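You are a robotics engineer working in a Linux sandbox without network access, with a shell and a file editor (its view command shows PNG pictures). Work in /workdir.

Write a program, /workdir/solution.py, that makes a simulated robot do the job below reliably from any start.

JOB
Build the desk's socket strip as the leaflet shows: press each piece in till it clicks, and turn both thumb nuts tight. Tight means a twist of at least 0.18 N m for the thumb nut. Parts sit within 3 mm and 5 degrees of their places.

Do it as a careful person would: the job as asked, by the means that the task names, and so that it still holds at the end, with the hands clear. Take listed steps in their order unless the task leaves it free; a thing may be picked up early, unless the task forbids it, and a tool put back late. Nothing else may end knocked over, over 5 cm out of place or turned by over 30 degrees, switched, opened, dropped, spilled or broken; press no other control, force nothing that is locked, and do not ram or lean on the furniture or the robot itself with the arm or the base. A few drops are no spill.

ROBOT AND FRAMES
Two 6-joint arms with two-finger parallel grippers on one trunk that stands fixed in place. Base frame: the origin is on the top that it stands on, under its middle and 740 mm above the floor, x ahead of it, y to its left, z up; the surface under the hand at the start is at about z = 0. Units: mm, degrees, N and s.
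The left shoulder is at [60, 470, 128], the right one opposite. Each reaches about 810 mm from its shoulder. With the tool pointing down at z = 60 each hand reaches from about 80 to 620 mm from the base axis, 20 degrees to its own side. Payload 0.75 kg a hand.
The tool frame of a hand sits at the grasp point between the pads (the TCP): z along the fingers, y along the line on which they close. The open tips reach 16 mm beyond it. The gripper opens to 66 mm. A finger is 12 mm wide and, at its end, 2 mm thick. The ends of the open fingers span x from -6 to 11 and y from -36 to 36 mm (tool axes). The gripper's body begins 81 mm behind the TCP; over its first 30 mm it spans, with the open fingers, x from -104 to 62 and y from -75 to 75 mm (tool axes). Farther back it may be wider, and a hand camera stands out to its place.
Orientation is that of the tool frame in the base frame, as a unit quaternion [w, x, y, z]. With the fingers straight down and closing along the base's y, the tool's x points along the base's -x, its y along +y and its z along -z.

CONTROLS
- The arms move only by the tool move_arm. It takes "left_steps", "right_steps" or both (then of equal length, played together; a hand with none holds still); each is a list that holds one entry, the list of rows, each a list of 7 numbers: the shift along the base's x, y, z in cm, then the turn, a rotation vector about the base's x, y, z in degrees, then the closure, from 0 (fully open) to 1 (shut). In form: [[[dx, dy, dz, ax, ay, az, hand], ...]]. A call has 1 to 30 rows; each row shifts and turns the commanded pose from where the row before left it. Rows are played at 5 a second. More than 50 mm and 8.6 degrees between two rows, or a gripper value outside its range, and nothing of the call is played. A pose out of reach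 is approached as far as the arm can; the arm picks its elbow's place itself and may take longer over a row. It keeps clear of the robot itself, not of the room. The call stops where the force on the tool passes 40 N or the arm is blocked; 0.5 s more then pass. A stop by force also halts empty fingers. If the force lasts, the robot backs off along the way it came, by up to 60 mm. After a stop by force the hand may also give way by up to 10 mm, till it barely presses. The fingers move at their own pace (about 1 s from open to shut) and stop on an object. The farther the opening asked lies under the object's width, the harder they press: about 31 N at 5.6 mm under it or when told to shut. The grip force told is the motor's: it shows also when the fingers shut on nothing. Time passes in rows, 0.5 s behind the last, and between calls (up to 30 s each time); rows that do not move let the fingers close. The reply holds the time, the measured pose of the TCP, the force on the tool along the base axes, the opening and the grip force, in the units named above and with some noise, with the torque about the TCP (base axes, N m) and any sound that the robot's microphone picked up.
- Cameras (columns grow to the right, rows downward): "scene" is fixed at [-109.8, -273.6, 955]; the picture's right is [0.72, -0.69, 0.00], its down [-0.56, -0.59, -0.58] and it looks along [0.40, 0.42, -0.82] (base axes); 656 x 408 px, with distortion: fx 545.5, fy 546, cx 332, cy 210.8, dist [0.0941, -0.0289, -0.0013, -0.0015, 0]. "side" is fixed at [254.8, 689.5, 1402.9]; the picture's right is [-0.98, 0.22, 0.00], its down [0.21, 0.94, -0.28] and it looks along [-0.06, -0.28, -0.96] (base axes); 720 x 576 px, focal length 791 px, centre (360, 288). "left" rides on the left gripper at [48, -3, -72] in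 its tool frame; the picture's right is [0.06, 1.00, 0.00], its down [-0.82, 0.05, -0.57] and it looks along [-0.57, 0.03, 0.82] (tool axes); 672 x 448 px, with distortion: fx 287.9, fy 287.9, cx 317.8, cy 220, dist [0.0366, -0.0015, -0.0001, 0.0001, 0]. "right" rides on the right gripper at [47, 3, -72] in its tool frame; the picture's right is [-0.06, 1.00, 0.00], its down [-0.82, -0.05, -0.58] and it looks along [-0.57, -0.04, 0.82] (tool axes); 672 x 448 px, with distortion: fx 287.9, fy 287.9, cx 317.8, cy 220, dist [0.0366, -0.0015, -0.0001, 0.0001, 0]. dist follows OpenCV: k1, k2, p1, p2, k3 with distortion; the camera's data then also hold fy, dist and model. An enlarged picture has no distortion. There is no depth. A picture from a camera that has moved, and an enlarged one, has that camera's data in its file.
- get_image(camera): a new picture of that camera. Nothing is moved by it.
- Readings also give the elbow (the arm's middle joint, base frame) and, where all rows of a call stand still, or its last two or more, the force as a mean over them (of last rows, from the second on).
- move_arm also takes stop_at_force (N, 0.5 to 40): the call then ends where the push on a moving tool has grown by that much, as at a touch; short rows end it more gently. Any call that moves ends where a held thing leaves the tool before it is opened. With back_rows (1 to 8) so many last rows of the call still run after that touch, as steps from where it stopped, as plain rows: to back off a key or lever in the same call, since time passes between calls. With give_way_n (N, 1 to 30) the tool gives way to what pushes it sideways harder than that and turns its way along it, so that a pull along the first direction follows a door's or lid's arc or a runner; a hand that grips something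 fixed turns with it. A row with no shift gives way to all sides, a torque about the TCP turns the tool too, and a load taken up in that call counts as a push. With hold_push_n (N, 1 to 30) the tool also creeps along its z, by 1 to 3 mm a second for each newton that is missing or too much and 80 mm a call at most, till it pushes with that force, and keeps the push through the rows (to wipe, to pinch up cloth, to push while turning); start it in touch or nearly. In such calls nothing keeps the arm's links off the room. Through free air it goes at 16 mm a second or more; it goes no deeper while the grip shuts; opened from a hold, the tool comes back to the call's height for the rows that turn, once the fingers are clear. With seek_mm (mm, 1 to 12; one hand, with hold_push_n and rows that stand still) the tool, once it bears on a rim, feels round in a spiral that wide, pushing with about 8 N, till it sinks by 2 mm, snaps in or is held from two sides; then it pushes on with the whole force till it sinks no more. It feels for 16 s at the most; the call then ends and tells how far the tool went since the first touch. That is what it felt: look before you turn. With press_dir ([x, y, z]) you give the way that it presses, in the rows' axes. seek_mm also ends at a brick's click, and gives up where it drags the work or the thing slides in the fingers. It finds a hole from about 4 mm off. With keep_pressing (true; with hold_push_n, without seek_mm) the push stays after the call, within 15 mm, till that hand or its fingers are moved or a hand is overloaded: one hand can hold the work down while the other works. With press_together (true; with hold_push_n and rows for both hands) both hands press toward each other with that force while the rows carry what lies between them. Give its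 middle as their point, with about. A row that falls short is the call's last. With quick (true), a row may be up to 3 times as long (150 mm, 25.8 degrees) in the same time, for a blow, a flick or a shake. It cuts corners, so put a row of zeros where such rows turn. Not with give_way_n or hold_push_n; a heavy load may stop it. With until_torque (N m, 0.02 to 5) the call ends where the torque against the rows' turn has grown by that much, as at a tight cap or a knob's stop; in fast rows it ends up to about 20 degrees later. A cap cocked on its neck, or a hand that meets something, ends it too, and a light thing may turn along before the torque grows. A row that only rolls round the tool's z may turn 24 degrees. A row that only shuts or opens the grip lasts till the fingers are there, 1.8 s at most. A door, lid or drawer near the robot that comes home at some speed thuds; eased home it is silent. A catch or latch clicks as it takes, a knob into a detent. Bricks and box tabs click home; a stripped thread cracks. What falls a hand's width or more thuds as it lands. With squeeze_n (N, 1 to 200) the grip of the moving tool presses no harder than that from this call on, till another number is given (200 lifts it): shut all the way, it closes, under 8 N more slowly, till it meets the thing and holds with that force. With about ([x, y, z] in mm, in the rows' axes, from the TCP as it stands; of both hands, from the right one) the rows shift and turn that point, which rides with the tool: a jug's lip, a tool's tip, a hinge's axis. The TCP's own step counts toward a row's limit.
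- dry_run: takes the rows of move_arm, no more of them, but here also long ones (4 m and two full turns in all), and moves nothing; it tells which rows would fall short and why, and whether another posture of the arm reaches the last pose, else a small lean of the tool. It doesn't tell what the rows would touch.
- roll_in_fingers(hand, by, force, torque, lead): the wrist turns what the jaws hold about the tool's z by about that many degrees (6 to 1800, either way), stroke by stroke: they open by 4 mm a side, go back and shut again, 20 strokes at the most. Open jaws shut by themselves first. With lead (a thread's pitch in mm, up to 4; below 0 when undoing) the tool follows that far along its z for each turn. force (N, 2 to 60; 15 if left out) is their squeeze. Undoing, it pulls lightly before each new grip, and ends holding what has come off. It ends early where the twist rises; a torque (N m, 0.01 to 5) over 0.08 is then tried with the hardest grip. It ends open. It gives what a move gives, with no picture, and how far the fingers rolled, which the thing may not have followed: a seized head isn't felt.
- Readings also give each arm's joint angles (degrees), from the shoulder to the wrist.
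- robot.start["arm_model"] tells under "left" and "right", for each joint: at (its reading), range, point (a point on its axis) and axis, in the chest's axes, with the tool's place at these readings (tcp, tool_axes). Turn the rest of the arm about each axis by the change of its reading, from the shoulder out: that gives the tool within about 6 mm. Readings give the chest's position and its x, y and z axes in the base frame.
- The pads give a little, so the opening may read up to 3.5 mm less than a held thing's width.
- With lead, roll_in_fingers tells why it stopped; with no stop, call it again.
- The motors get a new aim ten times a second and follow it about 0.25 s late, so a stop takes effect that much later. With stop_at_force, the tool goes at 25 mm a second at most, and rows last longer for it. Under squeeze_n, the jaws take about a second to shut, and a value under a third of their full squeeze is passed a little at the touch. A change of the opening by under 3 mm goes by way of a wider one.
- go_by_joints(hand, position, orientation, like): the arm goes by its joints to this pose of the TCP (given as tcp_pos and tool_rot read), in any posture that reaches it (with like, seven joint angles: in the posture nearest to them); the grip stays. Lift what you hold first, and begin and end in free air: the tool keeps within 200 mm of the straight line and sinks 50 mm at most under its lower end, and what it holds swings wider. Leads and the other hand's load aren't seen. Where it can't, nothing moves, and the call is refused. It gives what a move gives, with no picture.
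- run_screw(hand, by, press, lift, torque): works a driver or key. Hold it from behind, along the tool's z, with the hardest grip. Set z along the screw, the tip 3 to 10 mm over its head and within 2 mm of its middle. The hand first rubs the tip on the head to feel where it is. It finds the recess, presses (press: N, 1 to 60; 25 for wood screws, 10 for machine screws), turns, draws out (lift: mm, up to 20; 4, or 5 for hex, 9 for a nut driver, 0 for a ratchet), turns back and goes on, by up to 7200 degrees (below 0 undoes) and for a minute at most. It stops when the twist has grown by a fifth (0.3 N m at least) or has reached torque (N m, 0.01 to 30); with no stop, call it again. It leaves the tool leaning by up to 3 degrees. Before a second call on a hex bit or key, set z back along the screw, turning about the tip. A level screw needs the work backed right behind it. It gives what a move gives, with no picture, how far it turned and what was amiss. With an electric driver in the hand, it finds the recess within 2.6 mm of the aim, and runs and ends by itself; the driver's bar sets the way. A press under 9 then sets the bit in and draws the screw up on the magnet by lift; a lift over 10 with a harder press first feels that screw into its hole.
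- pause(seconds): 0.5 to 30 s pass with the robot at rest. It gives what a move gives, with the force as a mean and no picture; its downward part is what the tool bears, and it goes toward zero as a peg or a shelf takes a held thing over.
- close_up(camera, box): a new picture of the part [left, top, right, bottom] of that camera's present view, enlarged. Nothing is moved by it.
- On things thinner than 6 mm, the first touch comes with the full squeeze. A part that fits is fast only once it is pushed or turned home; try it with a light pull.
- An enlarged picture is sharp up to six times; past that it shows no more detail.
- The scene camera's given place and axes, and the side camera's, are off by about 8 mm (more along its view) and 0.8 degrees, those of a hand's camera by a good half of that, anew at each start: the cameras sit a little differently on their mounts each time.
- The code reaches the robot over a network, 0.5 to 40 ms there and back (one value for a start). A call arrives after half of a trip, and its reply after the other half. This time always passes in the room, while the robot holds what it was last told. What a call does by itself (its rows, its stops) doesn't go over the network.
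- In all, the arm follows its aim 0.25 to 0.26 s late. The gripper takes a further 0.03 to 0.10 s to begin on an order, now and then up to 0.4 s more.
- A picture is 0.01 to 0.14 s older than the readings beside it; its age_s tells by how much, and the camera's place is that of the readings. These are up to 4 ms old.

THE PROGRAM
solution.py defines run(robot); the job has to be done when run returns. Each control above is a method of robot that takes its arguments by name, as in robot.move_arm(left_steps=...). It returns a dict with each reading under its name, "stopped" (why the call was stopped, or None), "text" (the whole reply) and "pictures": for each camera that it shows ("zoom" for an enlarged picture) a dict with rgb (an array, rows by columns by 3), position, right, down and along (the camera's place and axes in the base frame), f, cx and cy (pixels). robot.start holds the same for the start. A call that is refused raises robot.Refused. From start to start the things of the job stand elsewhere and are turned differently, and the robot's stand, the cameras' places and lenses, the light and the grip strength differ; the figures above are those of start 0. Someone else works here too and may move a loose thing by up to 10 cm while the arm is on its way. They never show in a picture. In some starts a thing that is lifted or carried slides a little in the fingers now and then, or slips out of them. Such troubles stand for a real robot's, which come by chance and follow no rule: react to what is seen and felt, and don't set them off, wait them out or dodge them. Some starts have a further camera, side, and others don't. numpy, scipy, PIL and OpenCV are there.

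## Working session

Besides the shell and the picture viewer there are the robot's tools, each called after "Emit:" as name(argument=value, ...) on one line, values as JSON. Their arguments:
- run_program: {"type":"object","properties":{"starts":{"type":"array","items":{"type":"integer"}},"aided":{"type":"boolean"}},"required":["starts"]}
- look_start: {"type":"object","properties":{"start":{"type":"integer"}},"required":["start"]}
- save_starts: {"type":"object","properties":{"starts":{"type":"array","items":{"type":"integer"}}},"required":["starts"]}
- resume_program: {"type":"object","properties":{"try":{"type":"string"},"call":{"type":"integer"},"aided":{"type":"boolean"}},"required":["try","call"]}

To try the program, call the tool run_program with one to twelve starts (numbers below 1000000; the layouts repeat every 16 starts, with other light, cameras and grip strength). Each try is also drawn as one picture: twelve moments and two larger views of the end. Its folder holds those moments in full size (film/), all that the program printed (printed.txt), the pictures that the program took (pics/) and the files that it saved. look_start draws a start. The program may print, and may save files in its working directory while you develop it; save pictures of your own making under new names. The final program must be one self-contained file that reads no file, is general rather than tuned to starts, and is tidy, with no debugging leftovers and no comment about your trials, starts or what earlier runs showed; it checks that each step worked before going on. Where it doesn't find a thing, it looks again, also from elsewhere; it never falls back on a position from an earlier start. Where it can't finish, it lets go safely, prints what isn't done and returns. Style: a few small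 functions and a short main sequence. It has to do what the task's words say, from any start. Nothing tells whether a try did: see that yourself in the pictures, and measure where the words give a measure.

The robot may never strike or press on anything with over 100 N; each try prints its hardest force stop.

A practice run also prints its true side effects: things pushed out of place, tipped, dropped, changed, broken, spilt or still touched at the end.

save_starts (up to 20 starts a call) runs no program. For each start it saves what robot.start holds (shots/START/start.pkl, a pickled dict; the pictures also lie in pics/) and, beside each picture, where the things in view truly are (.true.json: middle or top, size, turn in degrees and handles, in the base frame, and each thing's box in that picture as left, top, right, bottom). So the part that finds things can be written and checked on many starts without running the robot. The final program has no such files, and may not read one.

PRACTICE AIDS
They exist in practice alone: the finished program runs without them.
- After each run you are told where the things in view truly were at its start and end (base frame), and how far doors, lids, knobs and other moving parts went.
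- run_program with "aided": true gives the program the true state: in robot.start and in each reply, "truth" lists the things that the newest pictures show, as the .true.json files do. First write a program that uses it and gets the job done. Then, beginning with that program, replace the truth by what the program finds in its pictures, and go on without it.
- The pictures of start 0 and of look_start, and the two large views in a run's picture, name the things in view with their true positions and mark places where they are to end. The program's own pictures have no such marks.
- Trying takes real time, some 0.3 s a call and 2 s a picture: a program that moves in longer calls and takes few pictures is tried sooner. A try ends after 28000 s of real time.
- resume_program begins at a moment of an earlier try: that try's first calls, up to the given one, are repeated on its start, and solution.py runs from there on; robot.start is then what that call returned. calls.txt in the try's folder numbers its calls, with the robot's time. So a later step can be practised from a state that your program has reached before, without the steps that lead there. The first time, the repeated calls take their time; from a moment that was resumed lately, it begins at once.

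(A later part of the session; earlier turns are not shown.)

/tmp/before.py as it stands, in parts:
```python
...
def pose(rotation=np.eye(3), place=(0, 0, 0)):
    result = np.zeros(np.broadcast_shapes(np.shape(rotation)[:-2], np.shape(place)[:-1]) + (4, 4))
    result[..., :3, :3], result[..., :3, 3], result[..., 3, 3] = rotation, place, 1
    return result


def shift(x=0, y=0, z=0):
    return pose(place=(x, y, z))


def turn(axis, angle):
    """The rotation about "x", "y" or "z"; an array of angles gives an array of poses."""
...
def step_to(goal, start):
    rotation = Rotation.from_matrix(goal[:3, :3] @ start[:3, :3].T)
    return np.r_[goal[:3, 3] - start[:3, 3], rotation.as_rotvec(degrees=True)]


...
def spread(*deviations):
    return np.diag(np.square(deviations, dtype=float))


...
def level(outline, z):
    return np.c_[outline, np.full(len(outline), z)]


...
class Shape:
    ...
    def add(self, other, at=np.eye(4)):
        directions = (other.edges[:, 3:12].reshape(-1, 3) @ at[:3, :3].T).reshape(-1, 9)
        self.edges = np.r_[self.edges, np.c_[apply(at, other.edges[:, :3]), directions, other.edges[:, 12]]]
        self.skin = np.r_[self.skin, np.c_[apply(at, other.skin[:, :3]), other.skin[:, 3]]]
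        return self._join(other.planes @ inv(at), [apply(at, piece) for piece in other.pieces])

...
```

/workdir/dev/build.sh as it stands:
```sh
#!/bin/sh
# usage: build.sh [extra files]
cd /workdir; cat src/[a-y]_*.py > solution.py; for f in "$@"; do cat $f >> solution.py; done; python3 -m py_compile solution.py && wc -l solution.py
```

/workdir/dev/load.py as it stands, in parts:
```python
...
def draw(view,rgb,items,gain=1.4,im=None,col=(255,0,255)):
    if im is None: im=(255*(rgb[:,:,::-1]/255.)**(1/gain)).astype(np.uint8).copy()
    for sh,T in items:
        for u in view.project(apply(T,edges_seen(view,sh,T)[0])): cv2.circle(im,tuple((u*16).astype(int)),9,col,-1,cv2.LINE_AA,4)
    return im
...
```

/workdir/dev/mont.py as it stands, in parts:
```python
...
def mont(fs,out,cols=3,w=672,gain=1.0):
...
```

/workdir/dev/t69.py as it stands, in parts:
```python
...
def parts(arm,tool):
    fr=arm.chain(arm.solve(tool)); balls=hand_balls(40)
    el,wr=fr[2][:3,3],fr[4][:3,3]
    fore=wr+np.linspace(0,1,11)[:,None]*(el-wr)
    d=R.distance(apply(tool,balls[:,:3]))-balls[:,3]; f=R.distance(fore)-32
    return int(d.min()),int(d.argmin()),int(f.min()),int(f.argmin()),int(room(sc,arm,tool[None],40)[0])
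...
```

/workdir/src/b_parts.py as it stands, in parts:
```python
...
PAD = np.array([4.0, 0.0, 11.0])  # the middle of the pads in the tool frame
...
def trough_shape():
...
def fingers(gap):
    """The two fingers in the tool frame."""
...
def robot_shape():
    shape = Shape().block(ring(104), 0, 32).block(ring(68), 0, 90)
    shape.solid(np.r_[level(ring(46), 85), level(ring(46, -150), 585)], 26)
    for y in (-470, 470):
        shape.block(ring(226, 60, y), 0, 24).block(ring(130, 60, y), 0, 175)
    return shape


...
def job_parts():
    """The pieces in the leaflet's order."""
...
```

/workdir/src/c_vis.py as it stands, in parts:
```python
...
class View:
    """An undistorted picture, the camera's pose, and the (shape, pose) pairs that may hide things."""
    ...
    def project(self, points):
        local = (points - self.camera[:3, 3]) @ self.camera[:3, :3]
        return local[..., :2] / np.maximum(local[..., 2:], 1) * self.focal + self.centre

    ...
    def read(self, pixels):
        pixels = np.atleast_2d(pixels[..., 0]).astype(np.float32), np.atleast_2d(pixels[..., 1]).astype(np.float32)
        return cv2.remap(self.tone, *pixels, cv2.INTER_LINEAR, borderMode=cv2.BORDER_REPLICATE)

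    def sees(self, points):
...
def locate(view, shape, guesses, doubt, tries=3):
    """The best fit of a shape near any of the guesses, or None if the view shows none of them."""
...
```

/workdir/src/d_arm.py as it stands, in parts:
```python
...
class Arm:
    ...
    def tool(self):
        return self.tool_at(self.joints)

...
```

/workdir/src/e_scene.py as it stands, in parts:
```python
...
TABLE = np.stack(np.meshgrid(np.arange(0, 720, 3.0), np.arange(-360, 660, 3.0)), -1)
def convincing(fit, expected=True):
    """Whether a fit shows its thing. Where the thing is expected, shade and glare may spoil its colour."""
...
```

View /workdir/runs/041_start168/film.png

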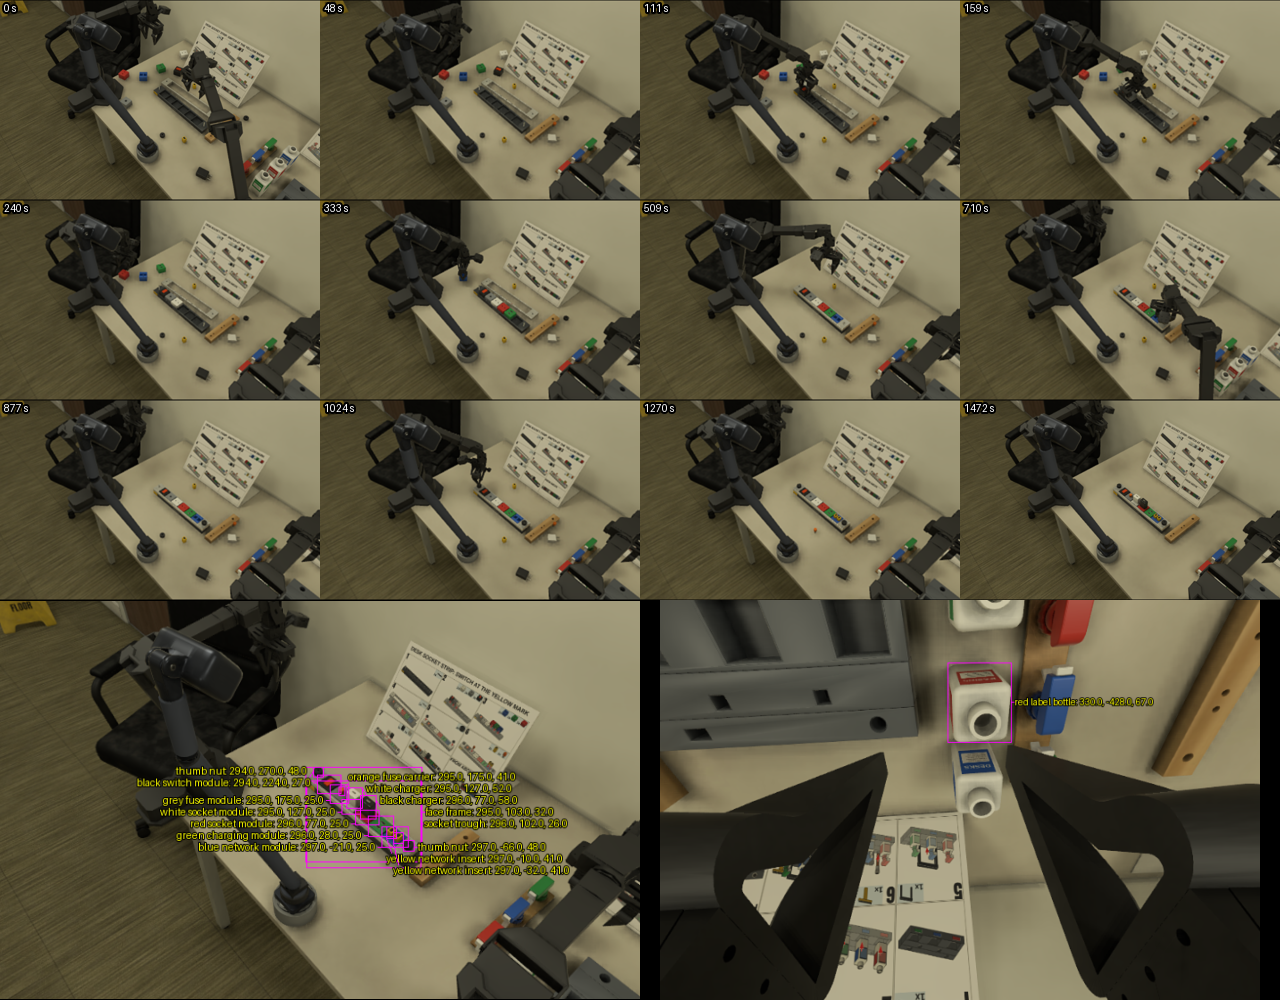

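```bash
cd /workdir && cp solution.py dev/solution_clean_v9.py && ls runs/041_start168 runs/041_start168/pics | head -30; head -20 runs/041_start168/calls.txt; ls runs/041_start168/pics | wc -l; df -h /workdir | tail -1
```

```text
runs/041_start168:
calls.txt
film
film.png
pics
printed.txt
solution.py

runs/041_start168/pics:
000_left.json
000_left.png
000_right.json
000_right.png
000_scene.json
000_scene.png
000_side.json
000_side.png
001_zoom.json
001_zoom.png
002_zoom.json
002_zoom.png
007_zoom.json
007_zoom.png
009_zoom.json
009_zoom.png
012_zoom.json
012_zoom.png
014_zoom.json
014_zoom.png
020_zoom.json
1 0.1 s close_up
2 0.1 s close_up
3 2.5 s move_arm
4 9.0 s move_arm
5 10.8 s move_arm
6 10.8 s close_up
7 12.8 s move_arm
8 12.8 s close_up
9 15.8 s move_arm
10 15.8 s close_up
11 20.6 s move_arm
12 20.7 s close_up
13 25.1 s move_arm
14 31.6 s move_arm
15 33.4 s move_arm
16 33.4 s close_up
17 35.4 s move_arm
18 35.4 s close_up
19 38.4 s move_arm
20 38.5 s close_up
392
/dev/vda        252G   18G   65G  22% /
```

```bash
cd /workdir && awk '$4=="close_up" && $2>520 && $2<960 {printf "%s@%s ", $1, $2}' runs/041_start168/calls.txt; echo; ls runs/041_start168/pics/*zoom.png | sed 's/.*\///' | tr '\n' ' ' | cut -c1-3000; cat dev/mont.py
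```

```text
336@523.7 338@525.1 344@539.1 347@548.1 349@551.3 352@560.2 354@566.9 360@586.1 362@589.0 364@592.2 367@601.2 369@607.9 375@625.6 377@628.0 379@630.8 382@639.9 384@646.6 389@661.0 391@665.5 393@668.7 395@673.6 397@680.3 399@681.6 408@687.9 417@698.8 420@701.8 424@708.7 435@726.5 447@745.4 457@763.0 466@779.5 476@797.1 485@813.6 494@830.4 505@848.7 527@872.0 530@881.9 532@883.5 537@888.0 539@891.7 541@893.0 545@895.4 554@906.1 557@910.3 561@919.9 572@939.0 581@956.4 
001_zoom.png 002_zoom.png 007_zoom.png 009_zoom.png 012_zoom.png 014_zoom.png 020_zoom.png 022_zoom.png 025_zoom.png 027_zoom.png 031_zoom.png 035_zoom.png 040_zoom.png 043_zoom.png 046_zoom.png 048_zoom.png 054_zoom.png 057_zoom.png 059_zoom.png 063_zoom.png 078_zoom.png 081_zoom.png 083_zoom.png 097_zoom.png 100_zoom.png 102_zoom.png 109_zoom.png 122_zoom.png 126_zoom.png 134_zoom.png 137_zoom.png 139_zoom.png 143_zoom.png 146_zoom.png 148_zoom.png 151_zoom.png 162_zoom.png 165_zoom.png 167_zoom.png 172_zoom.png 174_zoom.png 176_zoom.png 180_zoom.png 192_zoom.png 194_zoom.png 196_zoom.png 202_zoom.png 204_zoom.png 206_zoom.png 220_zoom.png 240_zoom.png 242_zoom.png 244_zoom.png 251_zoom.png 253_zoom.png 255_zoom.png 269_zoom.png 278_zoom.png 280_zoom.png 282_zoom.png 288_zoom.png 289_zoom.png 291_zoom.png 292_zoom.png 294_zoom.png 295_zoom.png 299_zoom.png 300_zoom.png 307_zoom.png 308_zoom.png 309_zoom.png 310_zoom.png 313_zoom.png 317_zoom.png 321_zoom.png 323_zoom.png 325_zoom.png 327_zoom.png 329_zoom.png 338_zoom.png 340_zoom.png 346_zoom.png 349_zoom.png 352_zoom.png 355_zoom.png 358_zoom.png 360_zoom.png 365_zoom.png 367_zoom.png 371_zoom.png 374_zoom.png 376_zoom.png 378_zoom.png 385_zoom.png 388_zoom.png 390_zoom.png 393_zoom.png 395_zoom.png 402_zoom.png 404_zoom.png 406_zoom.png 410_zoom.png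 412_zoom.png 418_zoom.png 420_zoom.png 422_zoom.png 426_zoom.png 428_zoom.png 433_zoom.png 435_zoom.png 437_zoom.png 440_zoom.png 442_zoom.png 444_zoom.png 453_zoom.png 462_zoom.png 465_zoom.png 469_zoom.png 481_zoom.png 493_zoom.png 504_zoom.png 513_zoom.png 524_zoom.png 533_zoom.png 542_zoom.png 554_zoom.png 576_zoom.png 580_zoom.png 582_zoom.png 587_zoom.png 589_zoom.png 591_zoom.png 595_zoom.png 604_zoom.png 607_zoom.png 611_zoom.png 623_zoom.png 632_zoom.png 642_zoom.png 651_zoom.png 660_zoom.png 672_zoom.png 681_zoom.png 691_zoom.png 702_zoom.png 704_zoom.png 707_zoom.png 714_zoom.png 717_zoom.png 719_zoom.png 722_zoom.png 740_zoom.png 744_zoom.png 762_zoom.png 764_zoom.png 766_zoom.png 774_zoom.png 776_zoom.png 778_zoom.png 781_zoom.png 802_zoom.png 806_zoom.png 813_zoom.png 816_zoom.png 818_zoom.png 824_zoom.png 827_zoom.png 836_zoom.png 838_zoom.png 844_zoom.png 846_zoom.png 848_zoom.png 854_zoom.png 871_zoom.png 874_zoom.png 876_zoom.png 884_zoom.png 887_zoom.png 895_zoom.png 897_zoom.png 904_zoom.png 906_zoom.png 908_zoom.png 919_zoom.png 929_zoom.png 931_zoom.png 933_zoom.png 947_zoom.png 950_zoom.png 952_zoom.png 962_zoom.png 972_zoom.png 
import sys,cv2,numpy as np,os
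def mont(fs,out,cols=3,w=672,gain=1.0):
    ims=[]
    for f in fs:
        im=cv2.imread(f) if isinstance(f,str) else f
        im=cv2.resize(im,(w,int(w*im.shape[0]/im.shape[1])),interpolation=cv2.INTER_AREA if w<im.shape[1] else cv2.INTER_CUBIC)
        if gain!=1: im=(255*(im/255.)**(1/gain)).astype(np.uint8)
        if isinstance(f,str): cv2.putText(im,os.path.basename(f)[:-4],(5,20),0,0.6,(0,255,255),2)
        ims.append(im)
    h=max(i.shape[0] for i in ims)
    ims=[np.pad(i,((0,h-i.shape[0]),(0,0),(0,0))) for i in ims]
    while len(ims)%cols: ims.append(np.zeros_like(ims[0]))
    cv2.imwrite(out,np.vstack([np.hstack(ims[i:i+cols]) for i in range(0,len(ims),cols)]))
if __name__=='__main__':
    mont(sys.argv[5:],sys.argv[1],int(sys.argv[2]),int(sys.argv[3]),float(sys.argv[4]))
```

```bash
cd /workdir && P=runs/041_start168/pics; python3 dev/mont.py v/a.png 4 400 1.0 $(for n in 327 329 338 340 346 349 352 355 358 360 365 367 371 374 376 378 385 388 390 393 395 402 404 406 410 412 418 426 428 433 437 440 442 444 453 462; do echo $P/${n}_zoom.png; done)
```

```text
(no output)
```

View /workdir/v/a.png

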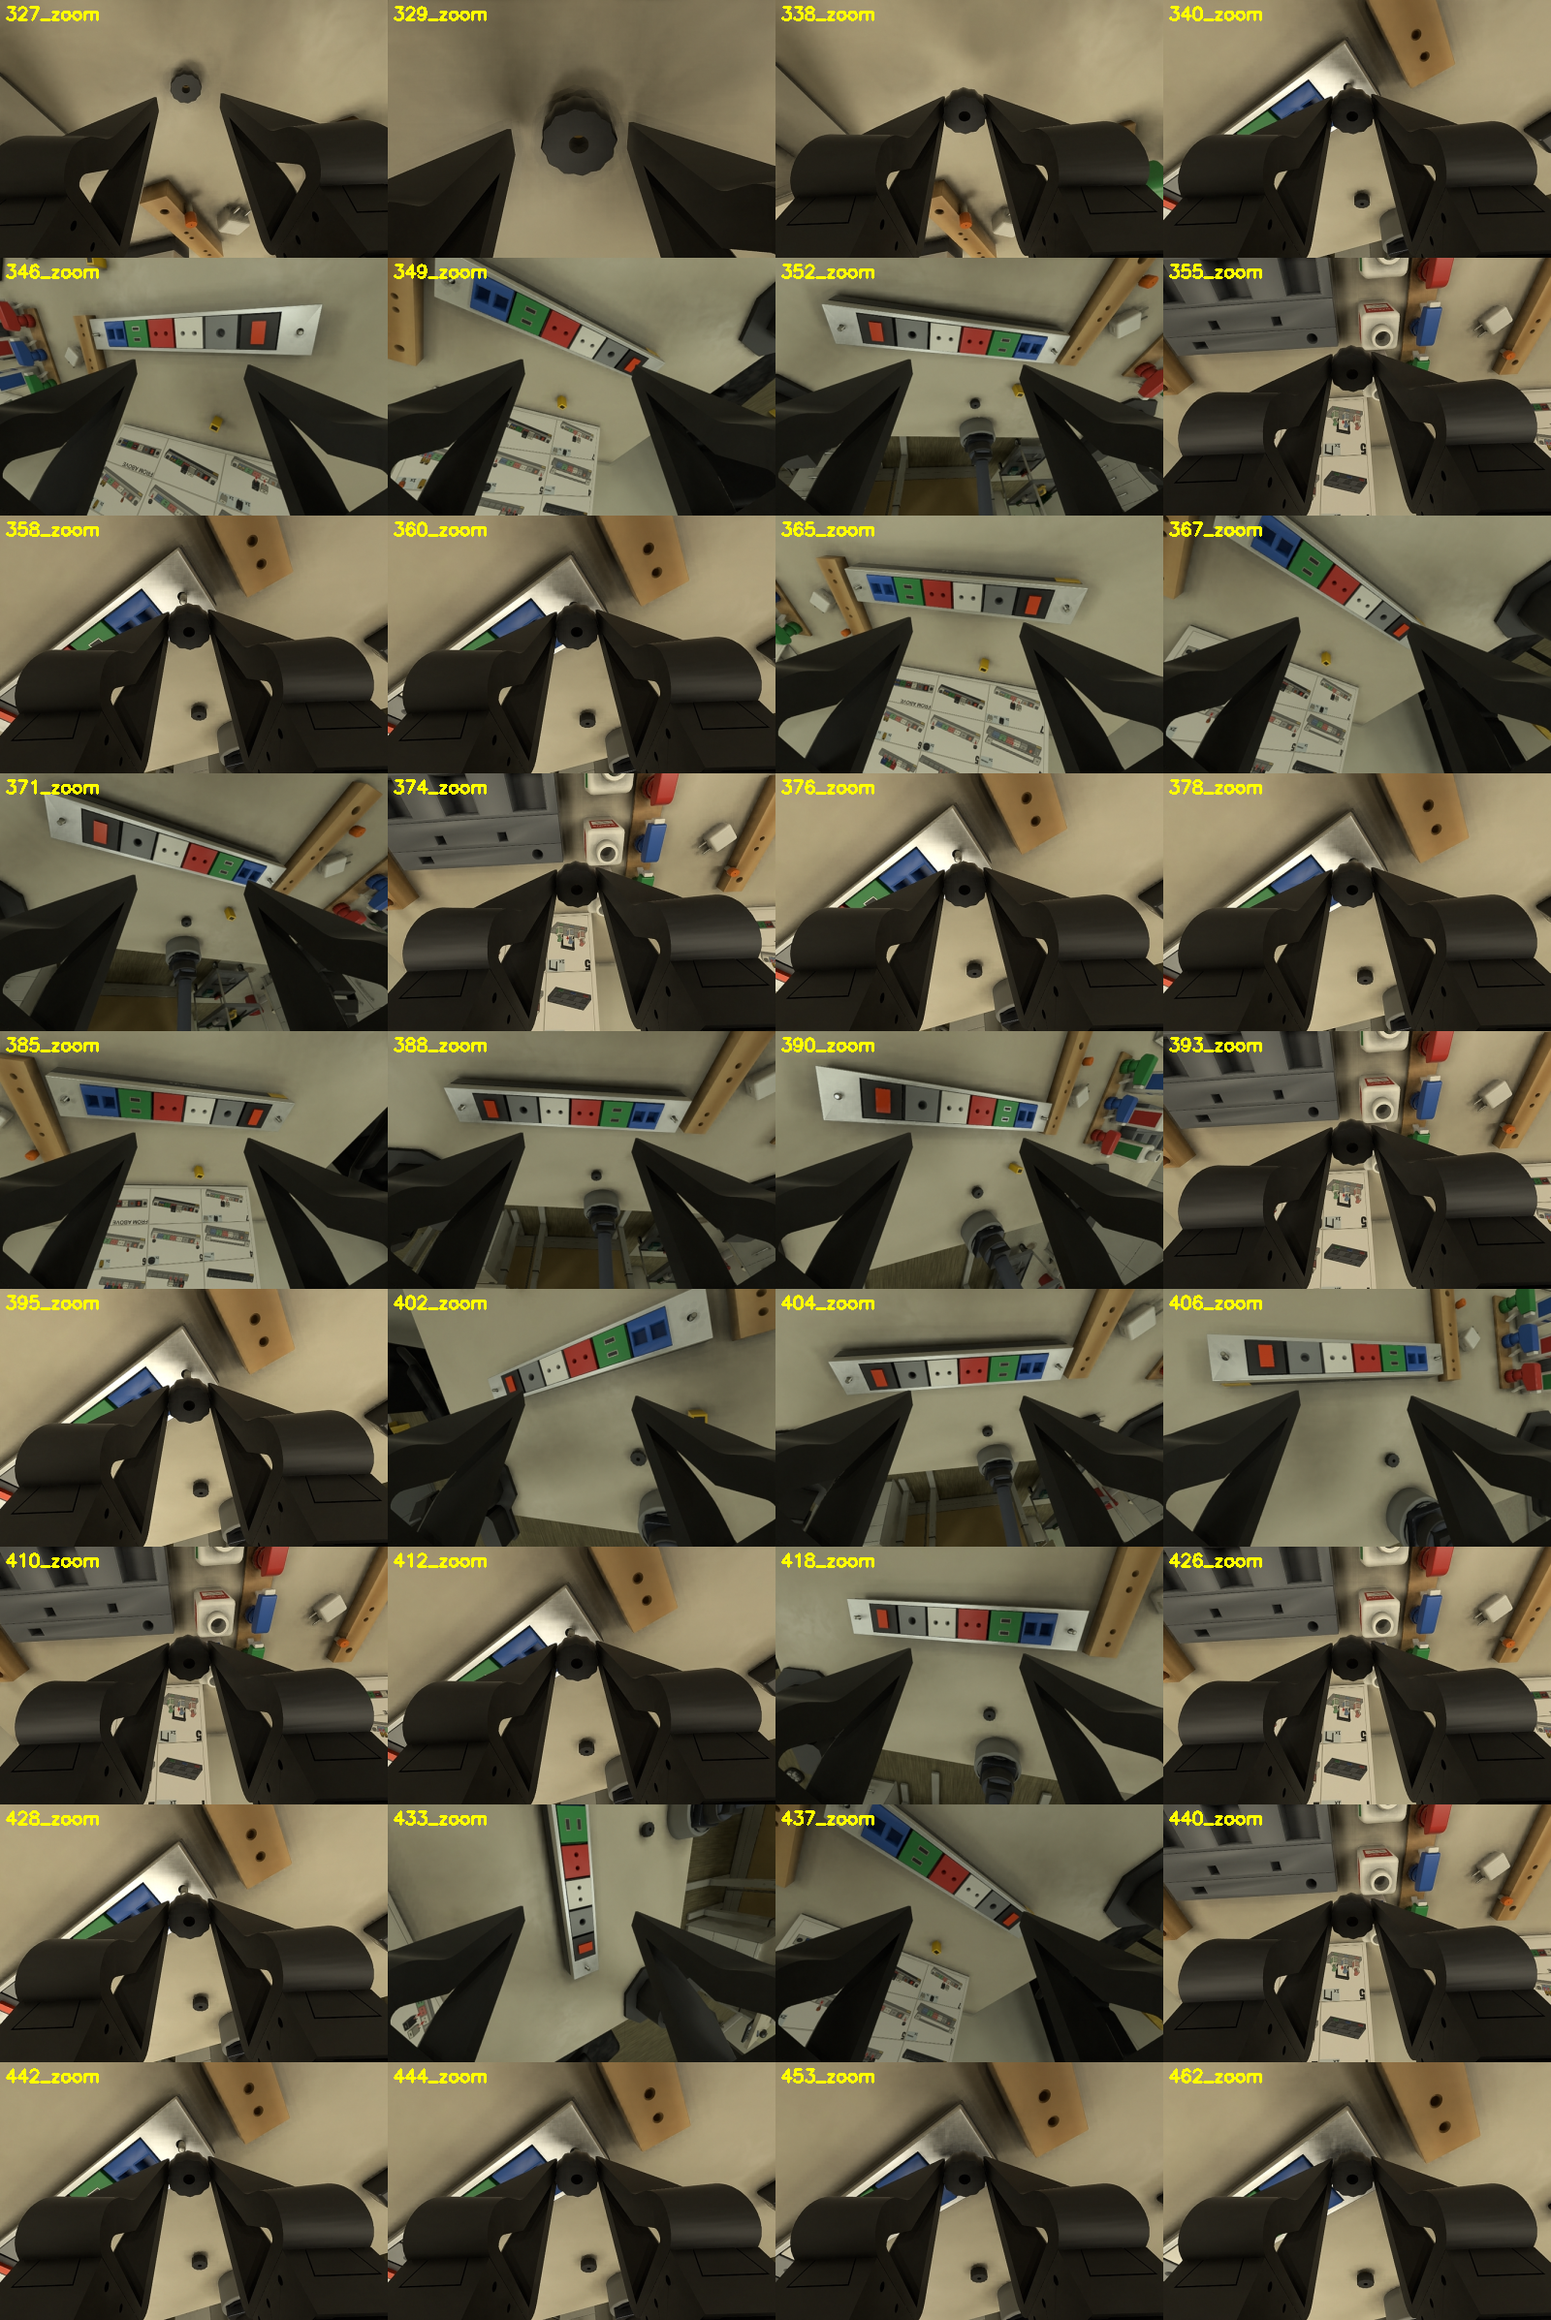

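```bash
cd /workdir && cat runs/041_start168/pics/340_zoom.json; echo; cat dev/load.py; cat dev/sub.py; cat dev/dbg.py; cat dev/cfg.py
```

```text
{"position": [334.3, -101.1, 163.0], "right": [-0.609, -0.7931, -0.0003], "down": [-0.6461, 0.4958, 0.5803], "along": [-0.46, 0.3536, -0.8145], "f": 293.9, "cx": 324.9, "cy": 220.0, "age_s": 0.088}
import os; os.environ.setdefault('OMP_NUM_THREADS','1'); os.environ.setdefault('OPENBLAS_NUM_THREADS','1')
import glob,sys,pickle,time,json; sys.path.insert(0,'/workdir/dev')
for f in sorted(glob.glob(os.environ.get('SRC','/workdir/src')+'/[a-y]_*.py')): exec(compile(open(f).read(),f,'exec'))
from mont import mont
np.set_printoptions(suppress=True,linewidth=200,precision=2)
cv2.setNumThreads(1)
def truth(st):
    T={}
    for f in glob.glob(f'/workdir/shots/{st}/pics/*.true.json'):
        for t in json.load(open(f))['things']: T[(t['name'],tuple(t['centre']))]=t
    return list(T.values())
def draw(view,rgb,items,gain=1.4,im=None,col=(255,0,255)):
    if im is None: im=(255*(rgb[:,:,::-1]/255.)**(1/gain)).astype(np.uint8).copy()
    for sh,T in items:
        for u in view.project(apply(T,edges_seen(view,sh,T)[0])): cv2.circle(im,tuple((u*16).astype(int)),9,col,-1,cv2.LINE_AA,4)
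    return im
def versus(thing,tr):
    c=[t for t in tr if thing.name in t['name']]
    if thing.pose is None or not c: return None
    t=min(c,key=lambda t:norm(thing.pose[:3,3]-t['centre'])); d=thing.pose[:3,3]-t['centre']; d[2]+=12*(thing.name=='trough')+2*('switch' in thing.name)
    return np.r_[d,(np.degrees(np.arctan2(thing.pose[1,0],thing.pose[0,0]))-t['yaw']+90)%180-90 if thing.turns<3 else 0]
def calls(folder):
    f=open(f'/workdir/runs/{folder}/calls.pkl','rb'); start=pickle.load(f); L=[]
    while True:
        try: L.append(pickle.load(f))
        except Exception: return start,L
def unpack(r):
    r=dict(r); r['pictures']={k:{**p,'rgb':cv2.imdecode(p['rgb'],1)} for k,p in r['pictures'].items()}; return r
class Shown:
    reply=None
    def close_up(s,camera,box): return s.reply or dict(pictures=dict(zoom=s.start["pictures"][camera]))
def survey_views(folder,most=11):
    rb=Shown(); rb.start,L=calls(folder); sc=Scene(rb); V=[]; n=0
    for name,kw,r in L:
        if name=='move_arm': sc.arms['right_steps' in kw].take(r)
        else:
            arm=sc.arms[kw['camera']=='right']; rb.reply=unpack(r); n+=1
            if n<3: arm.find_mount()
            elif len(V)>=most: break
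            else: V.append(sc.snap(arm)); V[-1].rgb=rb.reply['pictures']['zoom']['rgb']
    return sc,V
def true_pose(thing,t):
    c=np.array(t['centre'],float); c[2]-=12*(thing.name=='trough')+2*('switch' in thing.name)
    return shift(*c)@turn('z',t['yaw'])@thing.rests[0]
STARTS=[0,2,3,5,6,7,8,10,12,13]
def sub(f,a,b):
    f=f if '/' in f else '/workdir/src/'+f.replace('.py','')+'.py'
    s=open(f).read(); assert s.count(a)==1,(f,a,s.count(a)); open(f,'w').write(s.replace(a,b))
def swap(f,name,new):
    import re
    f='/workdir/src/'+f.replace('.py','')+'.py'; s=open(f).read(); m=re.search(r'^( *)def '+name+r'\(.*?(?=^(?:\1def |\1@|def |class |# ---|[A-Z@])|\Z)',s,re.S|re.M); assert m,name
    tail=m[0][len(m[0].rstrip('\n')):]; open(f,'w').write(s[:m.start()]+(new.strip('\n')+tail if new else '')+s[m.end():])


# ---- development only
import pickle, time, traceback, sys
np.set_printoptions(suppress=True, linewidth=200, precision=1)
cv2.setNumThreads(1)
LOG = open('log.txt', 'w'); CUR = {}
def log(*a): print(*a, file=LOG, flush=True)
def brief(r, side, twist=False):
    other = 'right' if side == 'left' else 'left'
    return ' | '.join(l for l in r['text'].split('\n') if not l.startswith(other) and not any(k in l for k in ('tcp_pos', 'tool_rot', 'joint', 'elbow', 'chest', 'contact_force', 'stops so far', 'finger_force', 'wrist_torque' if not twist else 'XX'))).replace('; the commanded pose is now the measured one', '').replace(' (the readings are from after the stop)', '').replace(side + '_', '').replace(f'the {side} tool went since the first touch', 'went').replace('it sank and bears again, or is held from two sides', 'sank').replace(f' ({side} hand)', '')
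class Recorder:
    def __init__(s, robot):
        s.robot, s.start, s.Refused, s.n, s.t = robot, robot.start, robot.Refused, 0, 0
        s.f = open('calls.pkl', 'wb'); pickle.dump({k: v for k, v in robot.start.items()}, s.f)
    def __getattr__(s, name):
        def call(**kw):
            r = getattr(s.robot, name)(**kw); s.n += 1; s.t = r.get('t', s.t)
            slim = dict(r); slim['pictures'] = {k: {**p, 'rgb': cv2.imencode('.png', p['rgb'])[1]} for k, p in r.get('pictures', {}).items()}
            pickle.dump((name, kw, slim), s.f); s.f.flush()
            if name != 'close_up' and (r.get('stopped') or 'heard' in r or kw.get('hold_push_n', 0) > 1 or name != 'move_arm'):
                log(f'  #{s.n}', {k: v for k, v in kw.items() if k in ('hold_push_n', 'seek_mm', 'until_torque')} or '', brief(r, kw.get('hand') or ('left' if 'left_steps' in kw else 'right'), 'until_torque' in kw))
            return r
        return call
def state_of(o, memo):
    if id(o) in memo: return memo[id(o)]
    if isinstance(o, Recorder): return ('@robot',)
    if isinstance(o, (Scene, Arm, Thing, Shape, View)):
        memo[id(o)] = r = ['@obj', type(o).__name__, {}]
        r[2].update({k: state_of(v, memo) for k, v in o.__dict__.items() if k != 'tone'}); return r
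    if isinstance(o, dict): return ('@dict', [(state_of(k, memo), state_of(v, memo)) for k, v in o.items()])
    if type(o) in (list, tuple):
        memo[id(o)] = r = ['@' + type(o).__name__, []]; r[1] += [state_of(v, memo) for v in o]; return r
    return o
def object_of(o, memo):
    if not isinstance(o, (list, tuple)): return o
    if id(o) in memo: return memo[id(o)]
    if o[0] == '@robot': return CUR['robot']
    if o[0] == '@dict': return {object_of(k, memo): object_of(v, memo) for k, v in o[1]}
    if o[0] == '@obj':
        memo[id(o)] = r = object.__new__(globals()[o[1]]); r.__dict__.update({k: object_of(v, memo) for k, v in o[2].items()}); return r
    if o[0] == '@tuple': return tuple(object_of(v, memo) for v in o[1])
    memo[id(o)] = r = []; r += [object_of(v, memo) for v in o[1]]; return r
def checkpoint(scene):
    pickle.dump(state_of(scene, {}), open(f"cp{CUR['robot'].n}.pkl", 'wb'))
def show(view, items, name):
    im = (255 * np.clip(np.exp(view.tone[..., :1] + np.dstack([-view.tone[..., 2] * 2 / 3, view.tone[..., 2] / 3 - view.tone[..., 1] / 2, view.tone[..., 2] / 3 + view.tone[..., 1] / 2])) * .5, 0, 1) ** .7).astype(np.uint8).copy()
    for (sh, T), col in zip(items, ((255, 0, 255), (0, 255, 255), (255, 255, 0))):
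        for u in view.project(apply(T, edges_seen(view, sh, T)[0])): cv2.circle(im, tuple((u * 16).astype(int)), 10, col, -1, cv2.LINE_AA, 4)
    cv2.imwrite(name, im, [cv2.IMWRITE_JPEG_QUALITY, 85])
_locate = locate
def locate(view, shape, guesses, doubt, tries=3):
    f = _locate(view, shape, guesses, doubt, tries)
    if not CUR.get('quiet') and f and f.score and hasattr(view, 'arm'):
        CUR['k'] = CUR.get('k', 0) + 1; name = f"f{CUR['robot'].n:03d}_{CUR['k']}.jpg"; show(view, [(shape, f.pose)], name)
        who = ([t.name for t in CUR['scene'].things if t.shape is shape] + [f'hole{shape.radius:.0f}'])[0]
        log(f'     {name} {who} s{f.score:.2f} c{f.colour:.2f} sh{f.share:.2f} m{f.merit:.1f}', step_to(f.pose, guesses[0]))
    return f
def where(t): return f'{t.name} ' + ('?' if t.pose is None else f'{t.pose[:3, 3]} yaw {np.degrees(np.arctan2(t.pose[1, 0], t.pose[0, 0])):.0f} tilt {tilt(t.pose):.0f}') + ' MISSING' * bool(t.missing)
_find = Scene.find
def find(self, thing, views, *a):
    CUR['quiet'] = 1; r = _find(self, thing, views, *a); CUR['quiet'] = 0; log('  find', where(thing)); return r
Scene.find = find
_study = Scene.study
def study(self, thing, views):
    CUR['quiet'] = 1; r = _study(self, thing, views); CUR['quiet'] = 0; log('  study', r, where(thing), round(thing.merit, 1))
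    for k, view in enumerate(views): self.face(view, thing); show(view, [(thing.shape, thing.pose)], f"s{CUR['robot'].n:03d}_{k}.jpg")
    return r
Scene.study = study
def trace(name, after=None):
    inner = globals()[name]
    def outer(scene, *a):
        log(f" {name} #{CUR['robot'].n} t={CUR['robot'].t}", *[x.side if isinstance(x, Arm) else where(x) for x in a if isinstance(x, (Arm, Thing))])
        try: r = inner(scene, *a)
        except Exception as e:
            if not hasattr(e, 'told'): e.told = 1; log(f"!! #{CUR['robot'].n}", repr(e))
            raise
        if after: log('   ->', after(scene, r, *a))
        return r
    globals()[name] = outer
for name in 'search set_down put_back push_home tighten recover find_yellow_end'.split(): trace(name)
trace('fetch', lambda s, r, p: [(a.side, 'width', a.width, 'gap', a.gap, 'lean', round(180 - tilt(a.tool))) for a in s.arms if a.held])
trace('line_up', lambda s, r, a, seat: (step_to(inv(s.trough.pose) @ a.tool @ inv(a.grasp), seat), 'lean', round(180 - tilt(a.tool))))
trace('press_in', lambda s, r, a, seat: (step_to(inv(s.trough.pose) @ a.tool @ inv(a.grasp), seat), 'clicks', a.clicks))
trace('height_in_seat', lambda s, r, p: ('sits', p.name, round(r, 1), step_to(inv(s.trough.pose) @ p.pose, p.seat)))
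trace('grip_nut', lambda s, r, a, n: ('height', round(r, 1), 'gap', a.gap))
trace('stroke', lambda s, r, a, n, *x: (round(r, 2), s.trough.pose[:2, 3]))
_next = next_step
def next_step(scene, part):
    CUR['scene'] = scene; checkpoint(scene); log(f"== cp{CUR['robot'].n} cpu={time.process_time():.0f} {part.name}")
    if UPTO and scene.parts.index(part) >= UPTO: part.fitted = True; return
    _next(scene, part)
def patch(scene):
    for t in scene.things: t.refuted = getattr(t, 'refuted', []); t.merit = 0; t.tumbled = getattr(t, 'tumbled', getattr(t, 'dropped', False))
    for old, new in zip(scene.parts, job_parts()):
        for k, v in new.__dict__.items():
            if k not in ('pose', 'missing', 'tumbled', 'lights', 'refuted', 'seat', 'seats', 'fitted', 'turned', 'merit') or not hasattr(old, k): setattr(old, k, v)
    scene.trough.shape = trough_shape(); scene.fixtures[0] = robot_shape(), np.eye(4)
    for p in scene.parts:
        if p.fitted: scene.trough.shape.add(p.shape, p.seat)
    for arm in scene.arms:
        if CUR['robot']: arm.take({**CUR['robot'].start, 'heard': None})
        arm.dead_ends = getattr(arm, 'dead_ends', np.zeros((0, 6)))
        if not hasattr(arm, 'clicks'): arm.clicks = sum(p.clicks and p.fitted for p in scene.parts) * (arm is scene.active)
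_run, _Scene = run, Scene
def run(robot):
    CUR['robot'] = robot = Recorder(robot)
    if RESUME:
        robot.n = int(RESUME.split('cp')[-1][:-4]); scene = object_of(pickle.load(open(RESUME, 'rb')), {})
        patch(scene)
        Scene.__init__ = lambda self, robot: self.__dict__.update(scene.__dict__)
    try: _run(robot)
    except Exception: log(traceback.format_exc()); raise
    log('END', robot.n, robot.t)
RESUME=None; UPTO=None
```

```bash
cd /workdir/dev && cat > t80.py <<'EOF'
from load import *
P='/workdir/runs/041_start168/pics/'
def pic(n):
    d=json.load(open(P+n+'.json')); d['rgb']=cv2.imread(P+n+'.png')[:,:,::-1].copy()
    return d, pose(Rotation.from_matrix(np.c_[d['right'],d['down'],d['along']]).as_matrix(), d['position'])
lens=pose(Rotation.from_matrix(np.c_[[-0.06,1,0],[-0.82,-0.05,-0.58],[-0.57,-0.04,0.82]]).as_matrix(),[47,3,-72])
d,c=pic('007_zoom'); v=View(d,c,[(fingers(65),c@inv(lens)),(robot_shape(),np.eye(4))]); g=level(TABLE[::5,::5].reshape(-1,2),0); tone=np.median(v.read(v.project(g[v.sees(g)]))[0],axis=0)
sh=trough_shape(); parts=job_parts()
for p in parts[:7]: sh.add(p.shape,p.seats[0])
T=shift(296,102,14)@turn('z',-89.3); ims=[]
for n in (340,358,360,376,378,395,412,428,442,444,453,462):
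    d,c=pic(f'{n}_zoom'); tool=c@inv(lens)
    v=View(d,c,[(fingers(24),tool),(parts[7].shape,tool@pose(place=PAD)@turn('x',180))]); v.tone-=tone
    f=locate(v,sh,T@turn('z',[0,-2,2,-4,4]),spread(8,8,8,2,2,2))
    f=locate(v,sh,[f.pose],spread(4,4,2,1,1,3))
    print(n,f's{f.score:.2f} c{f.colour:.2f} sh{f.shaded:.2f} share{f.share:.2f} m{f.merit:.1f} size{f.size:.1f}',convincing(f),step_to(f.pose,T))
    ims.append(draw(v,d['rgb'],[(sh,f.pose)]))
mont(ims[:4],'/workdir/v/a.png',2,800)
EOF
python3 t80.py
```

```text
340 s0.52 c0.32 sh0.37 share0.29 m-0.7 size19.6 False [11.7  -0.95 -8.01  0.29  3.67 -4.63]
358 s0.47 c0.41 sh0.50 share0.33 m-0.9 size18.4 False [10.99 -1.08 -8.07  0.31  3.46 -3.63]
360 s0.59 c0.36 sh0.40 share0.26 m-0.4 size19.2 False [11.1  -0.81 -6.98  0.37  3.82 -4.27]
376 s0.51 c0.35 sh0.46 share0.33 m-0.8 size18.2 False [ 9.58 -1.09 -7.98  0.26  4.24 -3.34]
378 s0.60 c0.36 sh0.40 share0.27 m-0.3 size19.4 False [10.74 -0.77 -7.68  0.12  3.91 -4.16]
395 s0.64 c0.31 sh0.37 share0.28 m1.3 size19.3 False [10.6  -1.08 -8.21  0.04  4.   -4.32]
412 s0.48 c0.36 sh0.40 share0.27 m-1.6 size18.0 False [13.61 -1.13 -7.38  0.48  3.81 -4.95]
428 s0.52 c0.34 sh0.40 share0.27 m-0.3 size18.1 False [10.63 -0.76 -7.67  0.55  2.8  -3.79]
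442 s0.59 c0.36 sh0.44 share0.29 m0.6 size17.2 False [12.7  -1.46 -8.47  0.06  2.58 -4.35]
444 s0.55 c0.34 sh0.40 share0.26 m-1.2 size19.0 False [10.53 -0.62 -7.2   0.25  3.91 -4.15]
453 s0.82 c0.68 sh0.72 share0.17 m6.9 size15.8 True [ 6.82 -0.57 -7.39  0.33  0.56 -4.28]
462 s0.81 c0.54 sh0.60 share0.17 m6.0 size15.7 True [ 8.02 -0.36 -7.9   0.44  0.86 -4.18]
```

View /workdir/v/a.png

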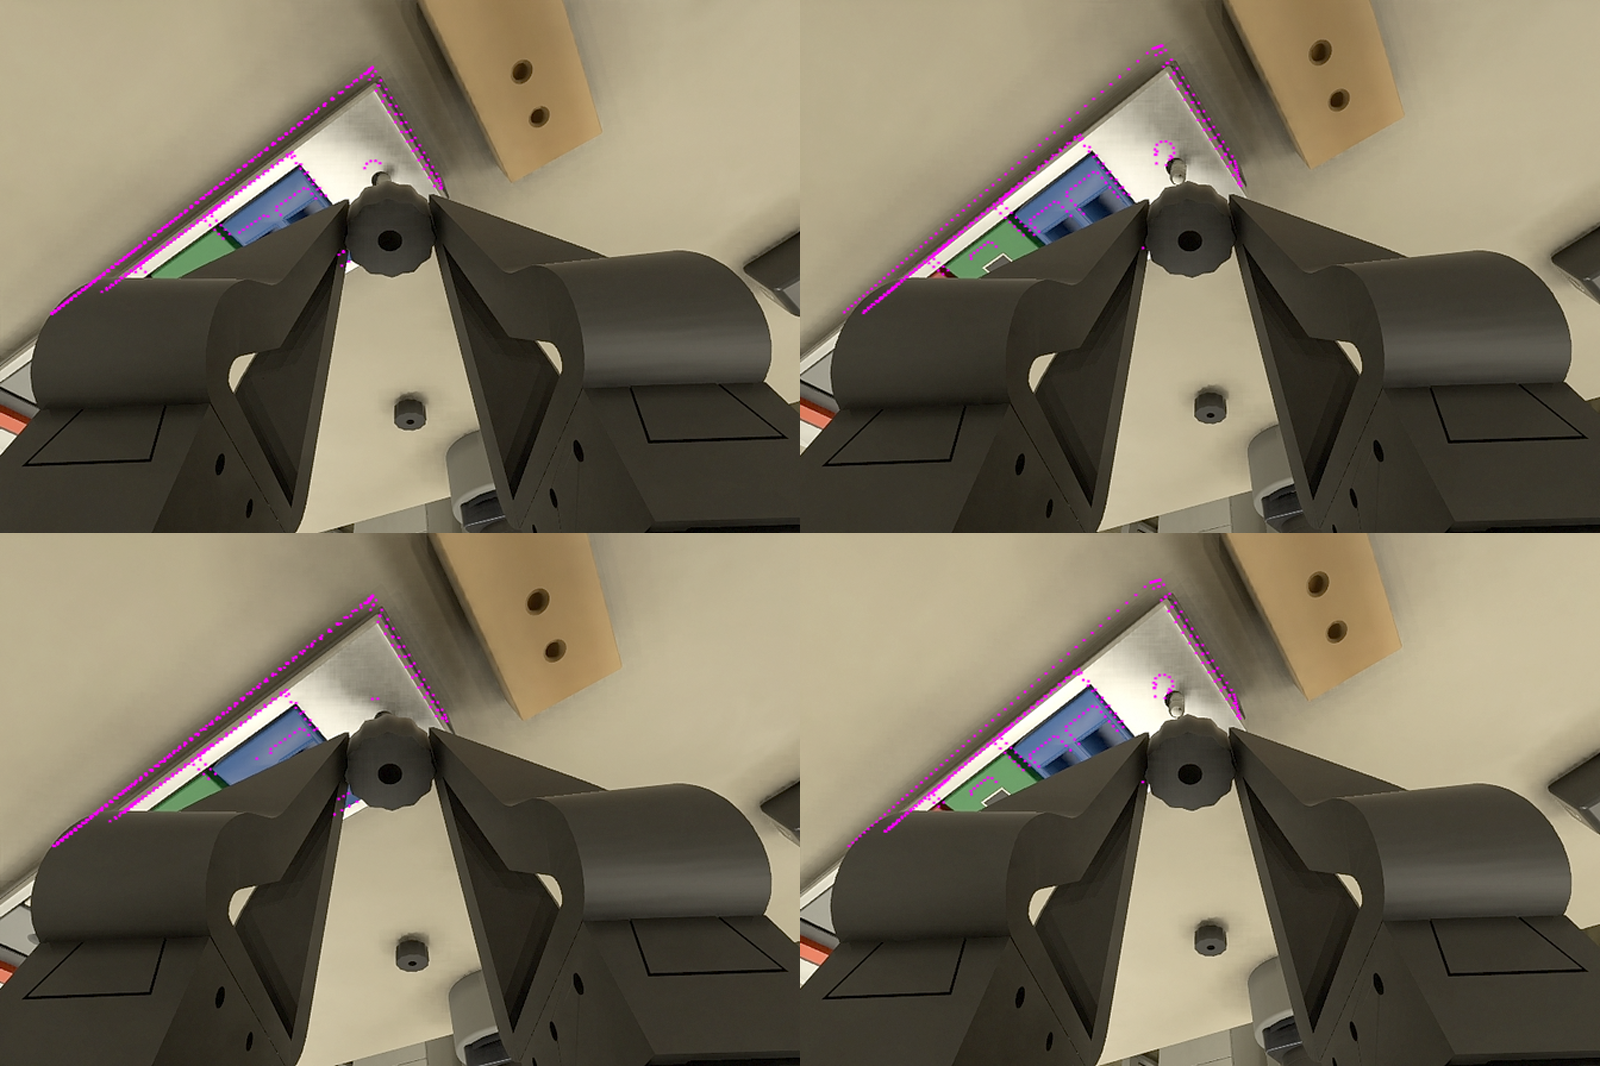

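```bash
cd /workdir && dev/build.sh dev/dbg.py dev/cfg.py
```

```text
1875 solution.py
```

Emit:
run_program(starts=[168])

```text
start 168: the program ran to its end; ended at 1192 s after 763 calls; force stops 0; side effects: none; picture: runs/042_start168/film.png
truly, at the start (base frame, mm): socket trough middle [296.0, 101.0, 26.0], turned -90.0 degrees; face frame middle [384.0, 129.0, 8.0], turned -86.0 degrees; black switch module middle [480.0, 314.0, 19.0], turned -158.0 degrees; grey fuse module middle [99.0, 310.0, 17.0], turned 100.0 degrees; white socket module middle [613.0, 409.0, 17.0], turned -28.0 degrees; red socket module middle [217.0, 499.0, 17.0], turned -164.0 degrees; green charging module middle [419.0, 403.0, 17.0], turned 163.0 degrees; blue network module middle [294.0, 414.0, 17.0], turned 139.0 degrees; thumb nut middle [505.0, -164.0, 8.0], turned -151.0 degrees; yellow network insert middle [465.0, 166.0, 15.0], turned 162.0 degrees; thumb nut middle [114.0, 30.0, 8.0], turned -126.0 degrees; yellow network insert middle [173.0, -60.0, 15.0], turned 173.0 degrees; white charger middle [359.0, -205.0, 12.0], turned -136.0 degrees; black charger middle [118.0, -243.0, 12.0], turned -160.0 degrees; orange fuse carrier middle [418.0, -156.0, 23.0], turned -32.0 degrees; leaflet middle [629.0, 120.0, 133.0], turned -90.0 degrees
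truly, at the end (base frame, mm): socket trough middle [296.0, 102.0, 26.0], turned -90.0 degrees; face frame middle [296.0, 102.0, 32.0], turned -90.0 degrees; black switch module middle [296.0, 224.0, 27.0], turned -90.0 degrees; grey fuse module middle [295.0, 175.0, 25.0], turned 90.0 degrees; white socket module middle [296.0, 127.0, 26.0], turned -90.0 degrees; red socket module middle [296.0, 77.0, 25.0], turned 90.0 degrees; green charging module middle [296.0, 28.0, 25.0], turned 90.0 degrees; blue network module middle [296.0, -21.0, 25.0], turned 90.0 degrees; thumb nut middle [296.0, -66.0, 48.0], turned 29.0 degrees; yellow network insert middle [296.0, -10.0, 41.0], turned -90.0 degrees; thumb nut middle [295.0, 270.0, 48.0], turned 116.0 degrees; yellow network insert middle [296.0, -32.0, 41.0], turned 90.0 degrees; white charger middle [295.0, 127.0, 53.0], turned 90.0 degrees; black charger middle [295.0, 77.0, 58.0], turned 90.0 degrees; orange fuse carrier middle [295.0, 175.0, 41.0], turned 50.0 degrees; red label bottle middle [330.0, -428.0, 67.0], turned -90.0 degrees
The socket strip is built.
```

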